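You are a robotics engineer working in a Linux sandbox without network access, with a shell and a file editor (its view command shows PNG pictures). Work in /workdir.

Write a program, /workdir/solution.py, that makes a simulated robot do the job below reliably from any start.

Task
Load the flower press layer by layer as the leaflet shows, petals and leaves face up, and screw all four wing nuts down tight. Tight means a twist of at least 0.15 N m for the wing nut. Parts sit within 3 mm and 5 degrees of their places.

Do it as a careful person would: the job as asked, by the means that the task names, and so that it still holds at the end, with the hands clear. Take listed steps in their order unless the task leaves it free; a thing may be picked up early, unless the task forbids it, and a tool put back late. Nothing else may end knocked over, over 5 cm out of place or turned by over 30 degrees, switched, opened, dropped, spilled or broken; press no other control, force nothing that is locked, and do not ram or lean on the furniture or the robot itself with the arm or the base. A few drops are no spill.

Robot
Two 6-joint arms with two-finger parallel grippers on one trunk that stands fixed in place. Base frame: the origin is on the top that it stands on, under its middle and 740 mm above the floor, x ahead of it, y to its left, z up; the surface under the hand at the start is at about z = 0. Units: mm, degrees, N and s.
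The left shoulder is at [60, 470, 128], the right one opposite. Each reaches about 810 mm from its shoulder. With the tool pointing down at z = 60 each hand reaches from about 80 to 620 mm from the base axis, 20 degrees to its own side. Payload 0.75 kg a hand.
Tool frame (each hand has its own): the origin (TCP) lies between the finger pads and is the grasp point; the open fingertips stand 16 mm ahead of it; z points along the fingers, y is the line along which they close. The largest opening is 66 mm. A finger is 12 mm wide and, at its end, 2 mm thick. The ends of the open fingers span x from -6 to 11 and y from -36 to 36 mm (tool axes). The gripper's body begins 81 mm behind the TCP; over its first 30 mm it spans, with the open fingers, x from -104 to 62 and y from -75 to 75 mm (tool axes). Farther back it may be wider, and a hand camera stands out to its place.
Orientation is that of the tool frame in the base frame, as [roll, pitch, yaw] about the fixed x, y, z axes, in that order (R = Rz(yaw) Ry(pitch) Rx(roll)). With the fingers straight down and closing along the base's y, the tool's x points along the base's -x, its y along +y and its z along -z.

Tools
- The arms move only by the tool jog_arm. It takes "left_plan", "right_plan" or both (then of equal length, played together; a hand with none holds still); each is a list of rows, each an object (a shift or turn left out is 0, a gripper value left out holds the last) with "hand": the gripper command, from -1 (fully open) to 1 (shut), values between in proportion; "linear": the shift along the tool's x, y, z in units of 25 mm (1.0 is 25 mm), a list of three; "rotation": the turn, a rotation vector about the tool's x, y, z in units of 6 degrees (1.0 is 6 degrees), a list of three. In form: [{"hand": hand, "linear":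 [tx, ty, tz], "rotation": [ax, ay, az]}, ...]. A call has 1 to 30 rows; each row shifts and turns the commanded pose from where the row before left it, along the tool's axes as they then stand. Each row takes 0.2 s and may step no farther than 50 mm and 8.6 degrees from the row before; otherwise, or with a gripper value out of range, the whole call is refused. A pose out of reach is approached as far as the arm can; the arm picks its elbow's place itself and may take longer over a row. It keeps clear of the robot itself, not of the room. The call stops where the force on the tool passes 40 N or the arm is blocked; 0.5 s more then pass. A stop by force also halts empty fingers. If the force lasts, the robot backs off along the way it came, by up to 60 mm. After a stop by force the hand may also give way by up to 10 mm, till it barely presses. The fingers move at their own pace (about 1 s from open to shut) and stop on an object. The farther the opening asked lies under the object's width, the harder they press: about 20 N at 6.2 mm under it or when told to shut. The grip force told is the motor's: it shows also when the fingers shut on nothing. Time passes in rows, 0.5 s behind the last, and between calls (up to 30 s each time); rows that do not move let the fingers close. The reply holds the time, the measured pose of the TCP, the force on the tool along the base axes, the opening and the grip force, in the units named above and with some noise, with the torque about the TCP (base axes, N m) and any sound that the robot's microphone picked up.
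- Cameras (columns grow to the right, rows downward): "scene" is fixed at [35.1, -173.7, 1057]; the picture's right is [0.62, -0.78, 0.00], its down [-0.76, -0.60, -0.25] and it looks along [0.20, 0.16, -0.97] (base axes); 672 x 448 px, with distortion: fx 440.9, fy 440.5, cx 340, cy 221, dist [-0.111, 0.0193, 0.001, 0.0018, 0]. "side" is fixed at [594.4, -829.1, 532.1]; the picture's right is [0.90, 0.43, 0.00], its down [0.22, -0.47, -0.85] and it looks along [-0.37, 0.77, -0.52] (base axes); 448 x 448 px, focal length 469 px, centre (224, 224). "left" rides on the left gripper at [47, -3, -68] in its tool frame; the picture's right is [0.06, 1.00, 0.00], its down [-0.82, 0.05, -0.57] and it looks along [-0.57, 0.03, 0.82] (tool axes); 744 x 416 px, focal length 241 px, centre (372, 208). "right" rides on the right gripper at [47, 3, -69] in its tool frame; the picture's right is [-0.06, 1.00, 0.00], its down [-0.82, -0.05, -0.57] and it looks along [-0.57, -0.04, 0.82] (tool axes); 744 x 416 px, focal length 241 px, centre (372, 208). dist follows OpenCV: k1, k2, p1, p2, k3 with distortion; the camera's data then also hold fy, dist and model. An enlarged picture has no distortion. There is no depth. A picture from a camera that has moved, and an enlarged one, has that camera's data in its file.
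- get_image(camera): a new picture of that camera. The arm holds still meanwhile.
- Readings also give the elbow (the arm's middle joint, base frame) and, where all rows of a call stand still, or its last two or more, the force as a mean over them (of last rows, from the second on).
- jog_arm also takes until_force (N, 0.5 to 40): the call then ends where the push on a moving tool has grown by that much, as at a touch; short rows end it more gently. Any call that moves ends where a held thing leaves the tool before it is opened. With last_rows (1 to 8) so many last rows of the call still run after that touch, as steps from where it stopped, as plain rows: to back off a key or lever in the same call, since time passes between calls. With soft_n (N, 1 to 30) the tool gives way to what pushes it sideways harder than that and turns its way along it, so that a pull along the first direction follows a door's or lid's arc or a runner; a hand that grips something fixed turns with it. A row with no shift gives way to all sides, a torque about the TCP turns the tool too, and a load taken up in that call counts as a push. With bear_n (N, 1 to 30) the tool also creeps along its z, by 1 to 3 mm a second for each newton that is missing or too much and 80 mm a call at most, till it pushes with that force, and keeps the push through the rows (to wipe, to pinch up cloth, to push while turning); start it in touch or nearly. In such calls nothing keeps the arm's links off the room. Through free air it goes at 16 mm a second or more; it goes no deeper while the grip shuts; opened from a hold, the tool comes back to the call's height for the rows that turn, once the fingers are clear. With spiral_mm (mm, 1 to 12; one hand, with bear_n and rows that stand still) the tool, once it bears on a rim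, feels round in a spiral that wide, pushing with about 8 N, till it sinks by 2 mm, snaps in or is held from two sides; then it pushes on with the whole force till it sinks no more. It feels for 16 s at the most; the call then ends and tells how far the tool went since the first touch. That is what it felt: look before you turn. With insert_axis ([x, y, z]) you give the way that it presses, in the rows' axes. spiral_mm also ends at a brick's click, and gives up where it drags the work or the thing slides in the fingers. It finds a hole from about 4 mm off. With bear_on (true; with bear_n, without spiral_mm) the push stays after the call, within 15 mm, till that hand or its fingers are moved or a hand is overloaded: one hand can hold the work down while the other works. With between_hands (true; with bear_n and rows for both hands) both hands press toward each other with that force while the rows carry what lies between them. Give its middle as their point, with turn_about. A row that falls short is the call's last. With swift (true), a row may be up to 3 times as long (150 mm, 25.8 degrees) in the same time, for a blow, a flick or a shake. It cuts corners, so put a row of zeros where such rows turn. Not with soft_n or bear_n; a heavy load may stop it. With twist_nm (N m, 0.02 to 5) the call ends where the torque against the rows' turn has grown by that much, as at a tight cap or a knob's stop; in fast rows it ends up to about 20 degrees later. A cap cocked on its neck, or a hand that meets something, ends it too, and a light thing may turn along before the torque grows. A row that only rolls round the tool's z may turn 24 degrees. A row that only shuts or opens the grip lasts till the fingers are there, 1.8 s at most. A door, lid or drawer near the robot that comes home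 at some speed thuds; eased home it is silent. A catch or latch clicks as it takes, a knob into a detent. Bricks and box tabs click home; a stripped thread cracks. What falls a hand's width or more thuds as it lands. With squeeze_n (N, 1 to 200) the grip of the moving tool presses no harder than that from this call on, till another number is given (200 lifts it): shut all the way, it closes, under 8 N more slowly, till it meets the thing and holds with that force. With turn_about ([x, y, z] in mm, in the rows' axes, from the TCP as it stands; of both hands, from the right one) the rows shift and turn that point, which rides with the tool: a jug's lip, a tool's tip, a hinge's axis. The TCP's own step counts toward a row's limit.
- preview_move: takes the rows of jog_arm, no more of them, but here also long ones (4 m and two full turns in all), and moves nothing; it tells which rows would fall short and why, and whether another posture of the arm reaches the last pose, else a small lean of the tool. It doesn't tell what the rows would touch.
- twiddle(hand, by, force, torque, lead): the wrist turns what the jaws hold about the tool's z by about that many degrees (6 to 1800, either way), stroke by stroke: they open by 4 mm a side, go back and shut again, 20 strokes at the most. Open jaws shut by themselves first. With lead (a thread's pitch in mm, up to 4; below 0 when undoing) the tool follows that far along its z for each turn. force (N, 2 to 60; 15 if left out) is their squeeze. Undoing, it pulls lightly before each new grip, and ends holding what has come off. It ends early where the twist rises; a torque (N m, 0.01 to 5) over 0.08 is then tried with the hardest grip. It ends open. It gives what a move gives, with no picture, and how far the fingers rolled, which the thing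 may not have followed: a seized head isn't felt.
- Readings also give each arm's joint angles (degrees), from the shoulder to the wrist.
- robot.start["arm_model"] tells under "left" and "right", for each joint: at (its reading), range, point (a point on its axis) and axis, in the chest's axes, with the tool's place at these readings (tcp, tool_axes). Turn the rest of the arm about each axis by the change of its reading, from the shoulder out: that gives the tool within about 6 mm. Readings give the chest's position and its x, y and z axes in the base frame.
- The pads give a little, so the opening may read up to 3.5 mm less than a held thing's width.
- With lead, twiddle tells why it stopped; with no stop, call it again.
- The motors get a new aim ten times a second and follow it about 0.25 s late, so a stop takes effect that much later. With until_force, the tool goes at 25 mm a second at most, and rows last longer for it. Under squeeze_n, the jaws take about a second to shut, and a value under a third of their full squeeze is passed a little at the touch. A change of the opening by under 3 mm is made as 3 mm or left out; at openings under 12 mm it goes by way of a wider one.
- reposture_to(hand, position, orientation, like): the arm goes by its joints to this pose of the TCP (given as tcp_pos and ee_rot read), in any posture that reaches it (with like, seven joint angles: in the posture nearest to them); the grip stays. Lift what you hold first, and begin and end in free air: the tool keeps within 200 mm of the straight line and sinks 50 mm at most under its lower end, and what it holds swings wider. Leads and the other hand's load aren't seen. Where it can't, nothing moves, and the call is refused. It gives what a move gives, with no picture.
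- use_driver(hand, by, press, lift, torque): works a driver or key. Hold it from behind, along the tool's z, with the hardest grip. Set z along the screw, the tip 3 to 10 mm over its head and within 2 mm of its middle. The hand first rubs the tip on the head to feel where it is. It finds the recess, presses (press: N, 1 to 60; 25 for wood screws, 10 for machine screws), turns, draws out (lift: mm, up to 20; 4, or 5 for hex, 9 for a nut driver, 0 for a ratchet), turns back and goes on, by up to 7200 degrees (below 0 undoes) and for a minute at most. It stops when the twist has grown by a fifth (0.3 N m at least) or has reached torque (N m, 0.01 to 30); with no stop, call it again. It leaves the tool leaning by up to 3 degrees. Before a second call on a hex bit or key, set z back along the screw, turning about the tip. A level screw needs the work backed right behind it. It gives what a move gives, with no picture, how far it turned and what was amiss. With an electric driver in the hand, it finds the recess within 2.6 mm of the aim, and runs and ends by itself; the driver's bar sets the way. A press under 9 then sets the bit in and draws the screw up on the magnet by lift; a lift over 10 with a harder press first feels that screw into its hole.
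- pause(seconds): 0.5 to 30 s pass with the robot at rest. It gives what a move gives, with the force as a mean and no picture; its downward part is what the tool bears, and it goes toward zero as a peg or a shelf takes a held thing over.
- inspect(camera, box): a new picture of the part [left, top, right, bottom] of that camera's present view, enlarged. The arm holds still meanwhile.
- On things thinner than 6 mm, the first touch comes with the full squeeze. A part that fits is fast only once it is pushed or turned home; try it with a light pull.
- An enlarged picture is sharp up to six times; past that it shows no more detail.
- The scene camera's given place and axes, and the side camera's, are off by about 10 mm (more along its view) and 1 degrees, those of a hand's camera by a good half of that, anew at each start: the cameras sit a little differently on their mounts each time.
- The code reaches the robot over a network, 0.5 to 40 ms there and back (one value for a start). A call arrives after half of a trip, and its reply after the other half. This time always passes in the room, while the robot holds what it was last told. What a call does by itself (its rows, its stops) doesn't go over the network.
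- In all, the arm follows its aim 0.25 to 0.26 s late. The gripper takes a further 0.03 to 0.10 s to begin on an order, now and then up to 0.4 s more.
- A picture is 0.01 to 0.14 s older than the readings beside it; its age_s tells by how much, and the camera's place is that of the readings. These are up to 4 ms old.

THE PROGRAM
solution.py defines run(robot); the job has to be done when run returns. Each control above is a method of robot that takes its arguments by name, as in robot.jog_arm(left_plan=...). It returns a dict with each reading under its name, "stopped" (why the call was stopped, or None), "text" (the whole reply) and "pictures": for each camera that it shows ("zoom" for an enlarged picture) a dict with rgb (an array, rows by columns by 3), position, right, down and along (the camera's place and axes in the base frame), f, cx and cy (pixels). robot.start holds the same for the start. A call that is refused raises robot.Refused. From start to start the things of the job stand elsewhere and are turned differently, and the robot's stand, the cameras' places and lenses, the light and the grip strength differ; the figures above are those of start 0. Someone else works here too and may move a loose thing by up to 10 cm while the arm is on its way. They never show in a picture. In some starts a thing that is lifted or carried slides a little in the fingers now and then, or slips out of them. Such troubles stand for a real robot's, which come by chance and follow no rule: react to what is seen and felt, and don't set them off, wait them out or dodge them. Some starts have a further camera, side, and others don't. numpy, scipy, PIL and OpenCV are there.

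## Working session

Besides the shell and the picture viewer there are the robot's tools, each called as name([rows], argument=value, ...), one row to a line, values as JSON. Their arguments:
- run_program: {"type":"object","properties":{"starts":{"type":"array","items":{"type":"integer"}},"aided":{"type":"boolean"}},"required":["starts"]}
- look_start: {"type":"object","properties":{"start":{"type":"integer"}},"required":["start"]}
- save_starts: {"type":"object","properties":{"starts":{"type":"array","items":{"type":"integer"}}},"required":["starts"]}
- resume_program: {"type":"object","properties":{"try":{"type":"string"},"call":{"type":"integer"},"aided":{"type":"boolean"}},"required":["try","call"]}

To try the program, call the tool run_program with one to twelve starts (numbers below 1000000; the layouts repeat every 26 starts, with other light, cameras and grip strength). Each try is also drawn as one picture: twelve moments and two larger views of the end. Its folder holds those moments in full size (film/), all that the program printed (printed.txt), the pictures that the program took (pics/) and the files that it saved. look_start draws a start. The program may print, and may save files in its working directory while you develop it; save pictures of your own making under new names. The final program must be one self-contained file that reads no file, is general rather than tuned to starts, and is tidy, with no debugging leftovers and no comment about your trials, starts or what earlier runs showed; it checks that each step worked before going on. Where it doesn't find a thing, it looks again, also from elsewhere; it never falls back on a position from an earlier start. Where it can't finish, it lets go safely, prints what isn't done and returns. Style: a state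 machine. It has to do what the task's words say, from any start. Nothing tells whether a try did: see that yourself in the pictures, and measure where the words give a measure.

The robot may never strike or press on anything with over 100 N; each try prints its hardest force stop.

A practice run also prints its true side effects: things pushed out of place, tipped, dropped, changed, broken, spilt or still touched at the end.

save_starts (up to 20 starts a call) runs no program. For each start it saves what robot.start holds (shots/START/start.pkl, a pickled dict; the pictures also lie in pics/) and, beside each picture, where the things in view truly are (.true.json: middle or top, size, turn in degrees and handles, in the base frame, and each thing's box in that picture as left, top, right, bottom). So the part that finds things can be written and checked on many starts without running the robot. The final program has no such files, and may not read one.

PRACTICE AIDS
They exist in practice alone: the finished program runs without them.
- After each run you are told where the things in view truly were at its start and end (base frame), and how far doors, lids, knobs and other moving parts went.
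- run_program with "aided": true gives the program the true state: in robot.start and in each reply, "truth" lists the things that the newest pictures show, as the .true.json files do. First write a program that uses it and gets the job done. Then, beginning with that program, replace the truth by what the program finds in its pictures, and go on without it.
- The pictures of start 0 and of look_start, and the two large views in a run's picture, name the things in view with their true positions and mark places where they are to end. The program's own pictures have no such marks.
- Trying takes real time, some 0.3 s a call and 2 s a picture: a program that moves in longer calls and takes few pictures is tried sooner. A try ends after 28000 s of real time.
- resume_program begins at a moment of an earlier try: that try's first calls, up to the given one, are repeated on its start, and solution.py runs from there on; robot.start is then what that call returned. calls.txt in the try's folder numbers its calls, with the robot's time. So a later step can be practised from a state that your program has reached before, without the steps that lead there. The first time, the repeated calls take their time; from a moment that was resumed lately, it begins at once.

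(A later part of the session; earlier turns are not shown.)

View /workdir/v/a.jpg

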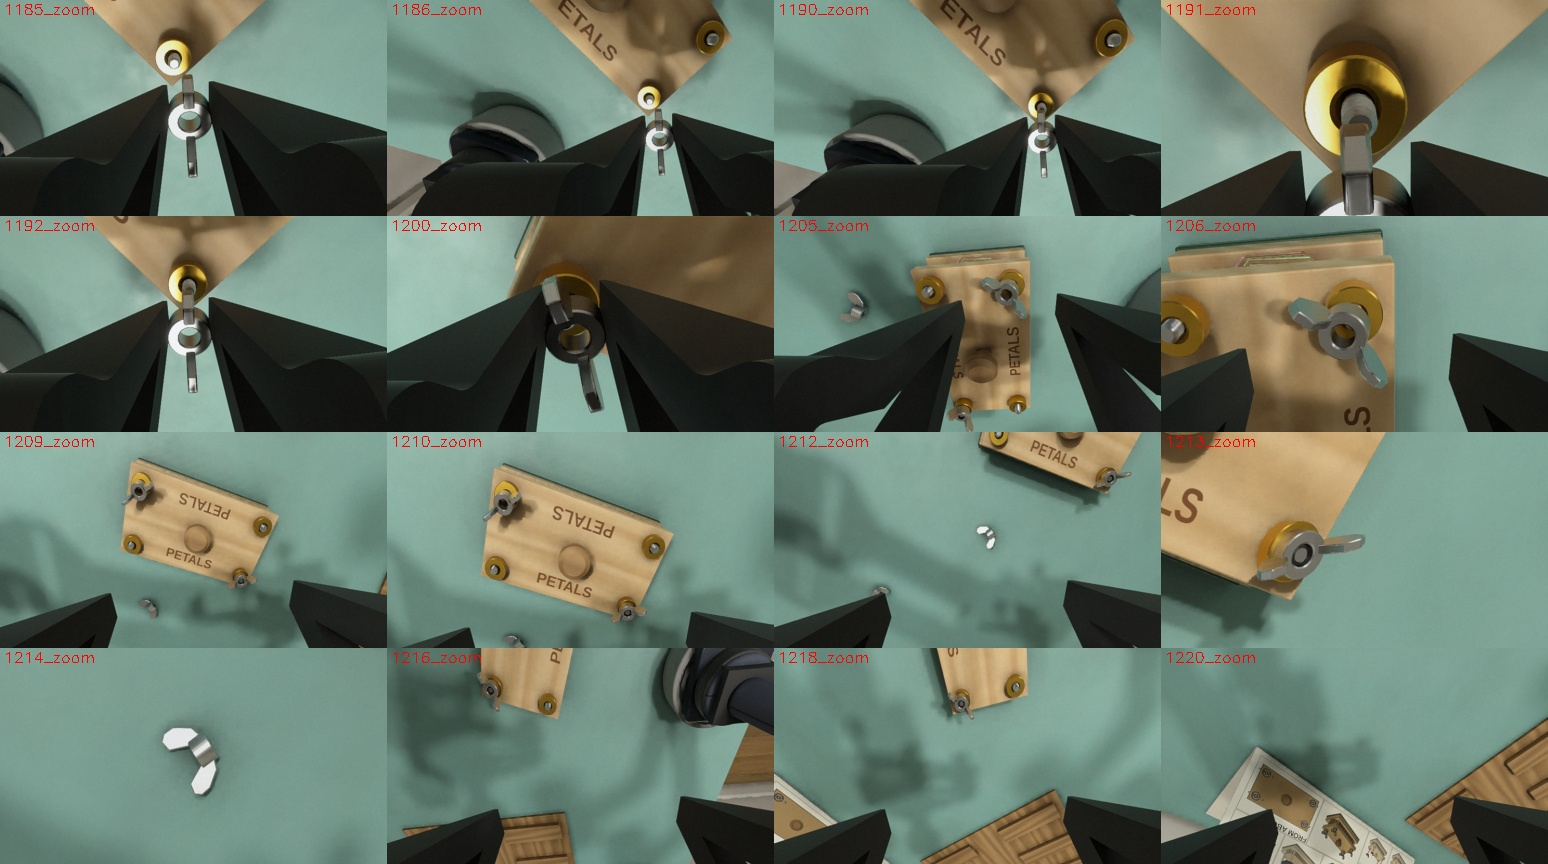

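View /workdir/v/b.jpg

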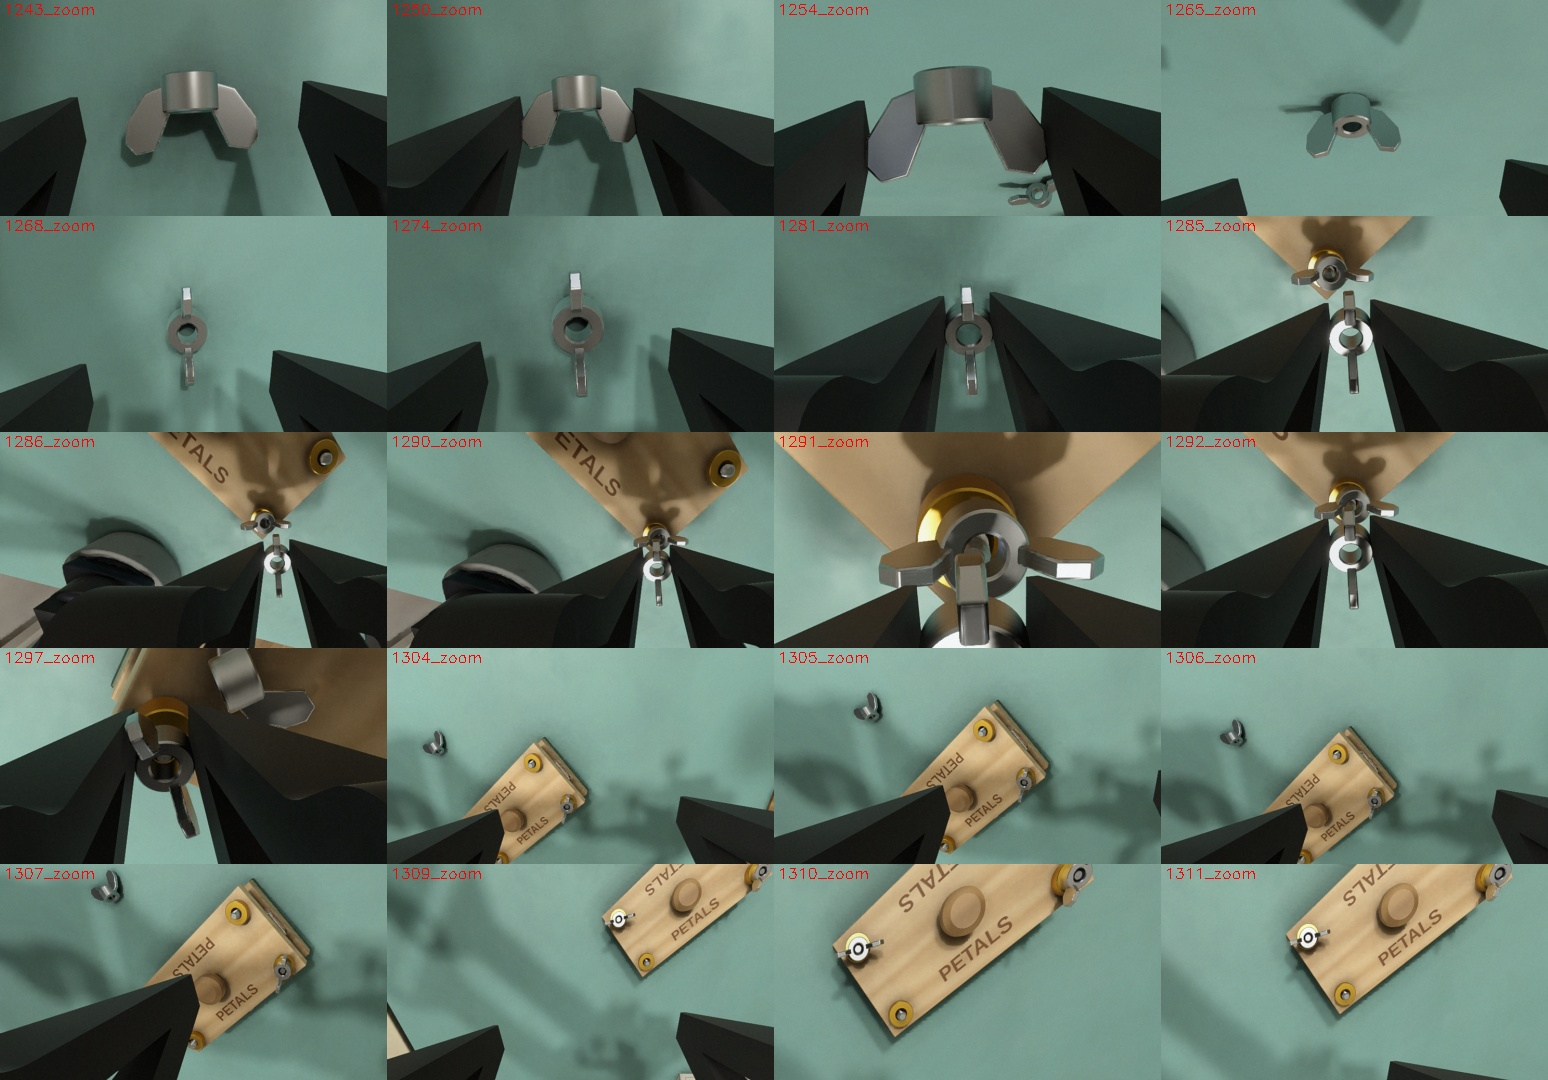

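```bash
cd /workdir; ls; wc -l src/*; grep -n "def " src/h_job.py
```

```text
__pycache__
a2.py
a3.py
counter.txt
dev
lay.py
mk.sh
mont.py
pics
runs
shots
solution.py
src
start0
t.sh
t1.py
t2.py
t3.py
t4.py
t5.py
t6.py
t7.py
t8.py
t9.py
tmp.py
tr.py
v
   148 src/a_geometry.py
   263 src/b_things.py
   175 src/c_shot.py
   152 src/d_kin.py
    87 src/e_a_room.py
   304 src/e_b_arm.py
   160 src/f_find.py
   111 src/g_plan.py
   865 src/h_job.py
  2265 total
45:    def __init__(self, robot):
58:    def run(self):
68:    def setbacks(self):
73:    def sure(self):
79:    def prepare(self):
94:    def choose(self):
123:    def choose_for_next_part(self):
143:    def find_press(self):
170:    def calibrate(self):
206:    def survey(self):
225:    def move_press(self):
245:        def on_stud(height):
270:    def make_room(self):
278:    def turn_over(self):
286:        def lack_of_room(place):
291:        def effort(place):
308:    def sight_press(self):
329:    def search_press(self):
347:    def lay_layer(self):
382:    def fetch_part(self):
387:    def check_stud(self):
399:    def set_collar(self):
421:    def start_nut(self):
444:    def run_down(self):
460:    def tighten(self):
480:    def recover(self):
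492:    def finish(self):
505:    def use(self, arm):
511:    def mind(self, but=None, press=None):
516:    def lookouts(self, side):
521:    def overlook(self, place):
528:        def effort(view):
535:    def hunt_press(self, shot):
541:    def find_sheets(self, shot, found):
552:    def is_wanted(self, fit):
557:    def find_board(self, shot, found):
566:    def find_small_parts(self, shot, found):
573:    def spot(self, shape, pose, slack, doubt, slack_yaw, rolls=(0,)):
582:    def sight(self, slack):
589:    def spot_stud(self, number):
597:    def spot_nut(self, number):
606:    def count_part(self):
620:    def check_load(self):
640:    def next_part(self):
650:    def seat(self, grip):
656:    def choose_grip(self, part, press=None, limit=None):
662:        def effort(grip):
670:    def can_grip(self, part, press=None):
676:    def hemmed_in(self):
682:    def go_down(self, tool, pace=9, exact=False):
687:    def pick(self, part, grip):
721:    def let_go(self, pose):
728:    def set_aside(self, part, path):
762:    def free_spots(self, part, path):
772:    def hold_over(self, number, wrist):
777:        def over(foot, yaw, height):
782:        def effort(yaw):
798:    def empty_hand(self):
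810:    def line_up(self, goal, grip):
822:    def thread(self, goal):
830:    def reach_nut(self, number, height):
834:        def around(above):
857:    def roll(self, angle, step, **options):
864:def run(robot):
```

```bash
cd /workdir; cat src/h_job.py | sed -n 1,420p
```

```text
# ---------------------------------------------------------------------------
# The job
# ---------------------------------------------------------------------------
SURE = 0.6
PARKING = {"left": shift(335, 470, 260) @ pointing_down(0), "right": shift(290, -520, 260) @ pointing_down(0)}
LOOKOUTS = {"left": [(160, 120), (290, 120), (420, 120), (420, 340), (480, 470), (290, 370), (190, 320)],
            "right": [(280, -170), (150, 80), (270, 50), (440, 20), (450, -170),
                      (450, -400), (280, -400), (110, -330), (110, -130)]}
FREE_FIELD = (186, 0, 558, 208)
WRIST_ROLL = np.array([0, 0, 0, 0, 0, 1.0])
TIGHT = 0.35  # N m; well over what is asked, since the reading includes the wrist's friction
SLIP = 40  # degrees that the fingers slip on a tight nut before they meet its wings


class State(enum.Enum):
    PREPARE = enum.auto()
    CHOOSE = enum.auto()
    FIND_PRESS = enum.auto()
    CALIBRATE = enum.auto()
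    SURVEY = enum.auto()
    MOVE_PRESS = enum.auto()
    MAKE_ROOM = enum.auto()
    TURN_OVER = enum.auto()
    SIGHT_PRESS = enum.auto()
    SEARCH_PRESS = enum.auto()
    LAY_LAYER = enum.auto()
    FETCH_PART = enum.auto()
    CHECK_STUD = enum.auto()
    SET_COLLAR = enum.auto()
    START_NUT = enum.auto()
    RUN_DOWN = enum.auto()
    TIGHTEN = enum.auto()
    RECOVER = enum.auto()
    FINISH = enum.auto()
    DONE = enum.auto()


class Job:
    """A state machine. Each state is the method of its name and returns the next
    state. A step that does not work raises Trouble; that, a refused call or any
    other error leads to RECOVER."""

    def __init__(self, robot):
        self.robot, self.room, self.press, self.parts = robot, Room(), Press(), []
        self.left, self.right = Arm(robot, "left", self.room), Arm(robot, "right", self.room)
        self.arm = self.right
        self.calibration = Calibration([self.left.body, self.right.body])
        self.calibrated, self.surveyed, self.mat = set(), set(), {}
        self.press_found, self.sighted_by = False, None
        self.stud_checked, self.press_searched = True, True
        self.drags_left, self.choices, self.troubles = 10, Counter(), Counter()
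        self.tight = set()
        self.attempts, self.lost_at = [], None
        self.state = State.PREPARE

    def run(self):
        while self.state is not State.DONE:
            try:
                self.state = getattr(self, self.state.name.lower())()
            except Exception as trouble:
                print(f"{self.state.name}: {trouble}")
                self.troubles[self.press.progress] += 1
                self.state = State.DONE if self.state is State.FINISH else State.RECOVER

    @property
    def setbacks(self):
        """How many troubles there have been with the present step."""
        return self.troubles[self.press.progress]

    @property
    def sure(self):
        """The score from which a loose part counts as seen. A shiny one may mirror the mat and never fit well."""
        return SURE - 0.05 * min(self.setbacks, 3)

    # -- The states ---------------------------------------------------------

    def prepare(self):
        """Parks the arms, and finds from the fingers how each camera sits."""
        for arm in (self.right, self.left):
            arm.opening = 40
            arm.travel(PARKING[arm.side])
            shot = arm.shoot(box=(272, 104, 472, 216))
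            shot.clear[3:-3, 3:-3] = 1
            shape, doubt = fingers(arm.gap), (8, 8, 0.6, 0.6)
            rough = (Fit(shot, shape, arm.tool @ shift(z=z), 10, 0, doubt) for z in (0, -8, 8))
            fit = best_fit(Fit(shot, shape, fit.pose, 2, 0, doubt) for fit in rough)
            if fit.score > 0.7:
                self.calibration.add(arm.body, fit, False)
            arm.grip(OPEN)
        return State.CHOOSE

    def choose(self):
        """Takes the first thing that is still to be done."""
        press = self.press
        self.mind()
        self.choices[press.progress] += 1
        if self.choices[press.progress] > 70:
            return State.FINISH
        if not self.press_found:
            return State.FIND_PRESS
        sheets_left = press.wanted in SHEETS
        misplaced = self.drags_left and not press.collars and awkwardness(press.pose, sheets_left) > (
            25 if press.layers else 8)
        with_left = sheets_left and (press.pose[1, 3] > 0 or not misplaced)
        for arm in [self.right] + [self.left] * bool(with_left):
            if arm not in self.surveyed:
                self.use(arm)
                return State.SURVEY if arm in self.calibrated else State.CALIBRATE
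        hemmed_in = [] if misplaced or press.collars else self.hemmed_in()
        if any(self.can_grip(part) for part in hemmed_in):
            return State.MAKE_ROOM
        if misplaced or (hemmed_in and self.drags_left):
            return State.MOVE_PRESS
        self.use(self.left if sheets_left else self.right)
        if press.loose:
            return State.RUN_DOWN
        if press.wanted:
            return self.choose_for_next_part()
        return State.TIGHTEN if len(self.tight) < 4 else State.FINISH

    def choose_for_next_part(self):
        """What is to be done first so that the next part goes on."""
        kind, kinds = self.press.wanted, [part.kind for part in self.parts]
        if kind in LEAFLET and self.sighted_by is not self.arm:
            return State.SIGHT_PRESS
        if not self.stud_checked:
            return State.CHECK_STUD
        if kinds.count(kind) < ORDER[self.press.progress:].count(kind):
            if kind in (PINK, GREEN, WHITE) and UPTURNED in kinds:
                return State.TURN_OVER
            if not self.press_searched:
                return State.SEARCH_PRESS
        if kind in LEAFLET:
            return State.LAY_LAYER
        part = self.next_part()
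        grip = self.choose_grip(part)
        if part.lies or part.turns_in(grip) or tilt_of(grip) < 179:
            return State.FETCH_PART
        return State.SET_COLLAR if kind is COLLAR else State.START_NUT

    def find_press(self):
        """Looks for the press where it was last, and then all over the table."""
        press = self.press
        places = [] if press.pose is None else [(self.arm, press.pose[:2, 3])]
        for arm, place in places + [(self.right, place) for place in self.lookouts("right")]:
            self.use(arm)
            rough = arm not in self.calibrated
            for guess in self.hunt_press(self.overlook(place)):
                shot = arm.shoot_at(press.shape, guess, 30)
                fit = fit_wood(shot, press.shape, guess, [0, 1] if press.collars else range(2, 6), rough)
                if press.wanted is BOARD:
                    closed = fit_wood(shot, Press(LEAFLET).shape, guess, [6, 7], rough)
                    if closed.score > max(0.72, fit.score):
                        fit = closed
                        press.layers.append(BOARD)
                unmoved = self.setbacks and press.pose is not None and apart(fit.pose, press.pose) < 4
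                if fit.score > (SURE if unmoved else 0.72) and (
                        press.layers or fit.score > fit_wood(shot, BOARD.shape, guess, [1], rough).score):
                    press.pose = level(*fit.pose[:2, 3], 0, yaw_of(fit.pose))
                    if not press.layers:
                        self.calibration.new_place(press.pose)
                        self.calibration.add(arm.body, fit, True)
                        press.pose = self.calibration.places[-1]
                    self.press_found, self.sighted_by = True, None
                    return State.CHOOSE
        raise Trouble("the press is not to be seen")

    def calibrate(self):
        """Looks at the bare base from the postures that tell most about the arm's errors.
        That also corrects the other arm, so what it has surveyed is out of date."""
        arm, calibration = self.arm, self.calibration
        views = []
        for yaw, lean, distance in itertools.product(range(-180, 180, 30), (-10, 5, 20, 35), (230, 320, 420)):
            tool = arm.viewpoint(carry(self.press.pose, [0, 0, 30]), yaw, lean, distance)
            if tool[2, 3] > 130 and arm.effort(tool) < 22 and not self.room.intrusion(carry(tool, HAND_POINTS), 30):
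                views.append((tool, distance))
        misses = 0
        while calibration.count(arm.body) < 8:
            views = [view for view in views if arm.solve(view[0]) is not None]
            if misses > 4 or not views:
                raise Trouble("the views of the base do not agree")
            count, base = calibration.count(arm.body), calibration.places[-1]
            gains = [calibration.gain(arm.body, arm.body.joints(tool), distance) if count > 1
                     else -abs(distance - 320) - abs(arm.body.joints(tool)[[3, 5]]).sum() for tool, distance in views]
            arm.travel(views.pop(np.argmax(gains))[0])
            if not count:
                guesses = self.hunt_press(arm.shoot(box=FREE_FIELD))
                base = min(guesses, key=lambda guess: apart(guess, base), default=base)
            shot = arm.shoot_at(BASE, base, 12 if count > 2 else 40)
            if count > 2:
                fit = Fit(shot, BASE, base, 6, 2, (6, 4, 1.5, 2))
            else:
                guess = Fit(shot, BASE, base, 30, 8, (20, 10, 4, 8), warm=True).pose
                fit = fit_wood(shot, BASE, guess, range(2, 6), True)
            if fit.score > 0.72:
                calibration.add(arm.body, fit, True)
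            misses += calibration.count(arm.body) <= count
        self.press.pose = calibration.places[-1]
        self.calibrated.add(arm)
        self.surveyed.clear()
        self.room.forget()
        return State.CHOOSE

    def survey(self):
        """Finds the parts on this arm's side, and where the table is free."""
        arm = self.arm
        others = [part for part in self.parts if (part.kind in SHEETS) == (arm is self.right)]
        shots, found = [], []
        for place in self.lookouts(arm.side):
            shots.append(self.overlook(place))
            if arm is self.left:
                self.find_sheets(shots[-1], found)
            else:
                self.find_board(shots[-1], found)
                self.find_small_parts(shots[-1], found)
        self.parts = others + found
        for shot in shots:
            self.room.carve(shot, [self.press] + [part for part in self.parts if part.on_table])
        self.room.build()
        self.surveyed.add(arm)
        return State.CHOOSE

    def move_press(self):
        """Pulls the press by a stud toward where the arms work well, after clearing its way."""
        press = self.press
        arms = [arm for arm in (self.right, self.left) if arm in self.calibrated]
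        parts = [part for part in self.parts if part.on_table]
        stuck = [part for part in parts if part.kind in SHEETS or not self.can_grip(part)]
        self.mind()
        try:
            pulls, blocking = plan_drag(press, arms, parts, stuck, press.wanted in SHEETS)
        except Trouble:
            self.drags_left = 0
            return State.CHOOSE
        if blocking:
            self.use(self.right)
            self.set_aside(blocking[0], [pose for pull in pulls for pose in pull.path])
            return State.CHOOSE
        pull, arm = pulls[0], pulls[0].arm
        self.use(arm)
        self.drags_left -= 1

        def on_stud(height):
            return shift(*press.stud(pull.number)[:2, 3], height) @ pull.grip

        arm.opening = 26
        arm.travel(on_stud(STUD_TOP - press.top + 20))
        for slack in (8, 2, 2):
            self.sight(slack)
            if slack > 2 or apart(arm.tool, on_stud(0)) > 1.2:
                arm.settle(on_stud(STUD_TOP - press.top), 0.8)
        self.go_down(on_stud(0))
        arm.grip(0, squeeze_n=200)
        if arm.gap < 3:
            raise Trouble("the fingers missed the stud")
        self.press_found, held = False, arm.tool
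        way = pull.end - pull.start
        for share in np.r_[np.linspace(0, 1, 2 + int(pull.length / 25))[1:], 1, 1]:
            trailing = arm.goal[:3, 3] - arm.tool[:3, 3]
            if np.linalg.norm(trailing) > 35 or arm.send(arm.line(shift(*(way * share + 0.8 * trailing)) @ held, 12)):
                break
        press.pose = Pull(press.pose, pull.number, shift(*(arm.tool - held)[:2, 3]) @ press.pose).path[-1]
        arm.play([arm.joints - arm.lag] * 2)
        arm.grip(26)
        arm.rise(130)
        return State.CHOOSE

    def make_room(self):
        """Takes a part away from beside the press while the hand still gets at it."""
        self.use(self.right)
        part = next(filter(self.can_grip, self.hemmed_in()), None)
        if part:
            self.set_aside(part, [self.press.pose])
        return State.CHOOSE

    def turn_over(self):
        """Stands a blotter that fell face down on its end, past upright, so that it sinks onto its back."""
        arm = self.arm
        part = next(part for part in self.parts if part.kind is UPTURNED)
        grip = self.choose_grip(part)
        put = shift(50) @ pinch(62, 0, 78, 3.5)
        others = [other.pose for other in self.parts + [self.press] if other is not part]

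        def lack_of_room(place):
            spine = carry(place, at_height([(x, 0) for x in range(-75, 76, 30)], 0))
            return (max(0, 55 - self.room.at(self.room.space, spine).min())
                    + max(0, 150 - min(apart(point, pose) for point in spine for pose in others)) / 2)

        def effort(place):
            again = min(arm.effort(place @ turn(2, flip) @ layer_grip(UPTURNED)) for flip in (0, 180))
            return again + sum(arm.effort(place @ put @ shift(z=z)) for z in (0, -90)) / 2

        places = [level(*(shift(*SHOULDERS["left"]) @ turn(2, heading) @ shift(reach))[:2, 3], 0, yaw)
                  for reach in range(240, 481, 30) for heading in range(-96, 1, 6) for yaw in range(0, 360, 20)]
        place = easiest([(3 * lack_of_room(place), place) for place in places], effort, 300)
        self.pick(part, grip)
        arm.travel(shift(z=45) @ place @ put)
        self.go_down(place @ put, 6)
        self.let_go(place)
        arm.play(arm.line(arm.goal @ shift(z=-90), 12))
        arm.rise(150)
        self.lost_at = place[:2, 3]
        self.surveyed.discard(arm)
        return State.CHOOSE

    def sight_press(self):
        """Measures the press from the posture in which the next layer will be laid,
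        and counts that layer if it is there already."""
        arm, press, kind = self.arm, self.press, self.press.wanted
        arm.opening = kind.opening
        arm.travel(self.seat(layer_grip(kind)) @ shift(z=STUD_TOP + 28) @ layer_grip(kind))
        bottom = press.top
        fit = self.spot(kind.shape, press.pose @ shift(z=bottom), 5, (2, 1.5, 1, 2), 2)
        if fit.score > SURE and (fit.share([1]) > 0.4 if kind is BOARD else self.is_wanted(fit)):
            press.layers.append(kind)
        self.sight(5)
        place = press.pose @ shift(z=bottom)
        if press.top > bottom and (apart(fit.pose, place) > 3 or abs(fit.pose - place)[2, 3] > 3.5):
            press.layers.pop()
        if press.top > bottom:
            self.parts = [part for part in self.parts if apart(part.pose, place) > 20]
        elif any(apart(part.pose, place) < 5 for part in self.parts):
            raise Trouble(f"the {kind.name} does not lie in its place")
        self.sighted_by = arm if (press.wanted in SHEETS) == (kind in SHEETS) else None
        return State.CHOOSE

    def search_press(self):
        """Looks whether a part that is missing has fallen onto the press."""
        arm, press, kind = self.arm, self.press, self.press.wanted
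        self.press_searched = True
        self.overlook(press.pose[:2, 3])
        shot = arm.shoot_at(press.shape, press.pose, 30)
        if kind in LEAFLET:
            fit = fit_askew(shot, press)
            there = fit.score > 0.72 and (kind is BOARD or self.is_wanted(fit))
        else:
            point = speck_on_board(shot, press)
            fit = point is not None and fit_small_part(arm.shoot_at(NUT.shape, shift(*point), 15), kind, point)
            there = fit and fit.score > self.sure
        if there:
            self.parts.append(Part(kind, fit.pose))
            self.lost_at = fit.pose[:2, 3]
        return State.CHOOSE

    def lay_layer(self):
        """Takes the next sheet or the board, and lets it down between or over the studs.
        The fingertips stay clear of the stack, which they would shift in opening."""
        arm, press, kind = self.arm, self.press, self.press.wanted
        part = self.next_part()
        grip = self.choose_grip(part)
        seat, self.sighted_by = self.seat(grip), None
        self.pick(part, grip)
        over = seat @ shift(z=STUD_TOP + 30)
        if kind is not BOARD:
            arm.travel(easiest([(0, over @ shift(y=side) @ grip) for side in (-100, 100)],
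                               lambda tool: arm.effort(tool) + apart(tool, arm.tool) / 50))
            self.check_load()
            fit = self.spot(press.shape, press.pose, 5, (3, 2, 0.7, 2), 2)
            if fit.score < 0.45 or apart(fit.pose, press.pose) > 3.5:
                raise Trouble("the press is not where it was")
        arm.travel(over @ grip)
        for _ in range(3):
            self.line_up(seat @ shift(z=STUD_TOP + 8), grip)
            if self.thread(seat @ shift(z=STUD_TOP - 10)):
                break
            arm.rise(arm.tool[2, 3] + 25, 8)
        else:
            raise Trouble(f"the {kind.name} catches on the studs")
        jut = -carry(inverse(arm.hold), finger_points(arm.gap))[:, 2].min()
        self.go_down(seat @ shift(z=press.top + (-2 if kind is BOARD else 4 + max(0, jut))) @ inverse(arm.hold), 6)
        if kind is BOARD:
            tips = Shape([stud(place, press.top + BOARD.height) for place in STUDS], [], board_solids(press.top))
            shot = arm.shoot_at(tips, seat, 10)
            if best_fit(Fit(shot, tips, seat, slack, 0, (2, 2, 1, 1)) for slack in (0, 3)).score < 0.45:
                raise Trouble("the studs do not show through the board")
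        self.let_go(seat @ shift(z=press.top))
        arm.lift_off()
        return State.SIGHT_PRESS

    def fetch_part(self):
        """Brings the next collar or nut to where, and as, it can be taken from straight above."""
        self.set_aside(self.next_part(), [self.press.pose])
        return State.CHOOSE

    def check_stud(self):
        """Looks whether the collar or nut that was last in the hand is on its stud after all."""
        arm, foot = self.arm, self.press.stud(self.press.free_stud)
        arm.opening = OPEN
        tools = [(abs(wrap(yaw - 50 * self.setbacks)) / 10, shift(*foot[:2, 3]) @ pinch(STUD_TOP + 30, yaw, 0, 0))
                 for yaw in range(0, 360, 15)]
        arm.travel(easiest(tools, arm.effort))
        self.sight(10)
        self.count_part()
        self.stud_checked = True
        return State.CHOOSE

    def set_collar(self):
        """Lets a collar down over a stud."""
        arm, press = self.arm, self.press
        part, number = self.next_part(), press.free_stud
        self.pick(part, self.choose_grip(part))
        for _ in range(3):
            foot, tool = self.hold_over(number, 0)
            arm.lower(shift(z=press.top + 4 - STUD_TOP - 6) @ tool, 4)
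            self.check_load()
            middle = carry(inverse(foot) @ arm.carried, UP * 4.5)
            if apart(middle, UP) < 3 and middle[2] < STUD_TOP - 1:
                break
            arm.rise(arm.tool[2, 3] + 25, 8)
        else:
            raise Trouble("the collar catches on the stud")
        self.let_go(foot @ shift(z=press.top))
        self.parts.remove(part)
        arm.rise(110)
        if not self.count_part():
            raise Trouble("the collar is not on its stud")
        return State.CHOOSE
```

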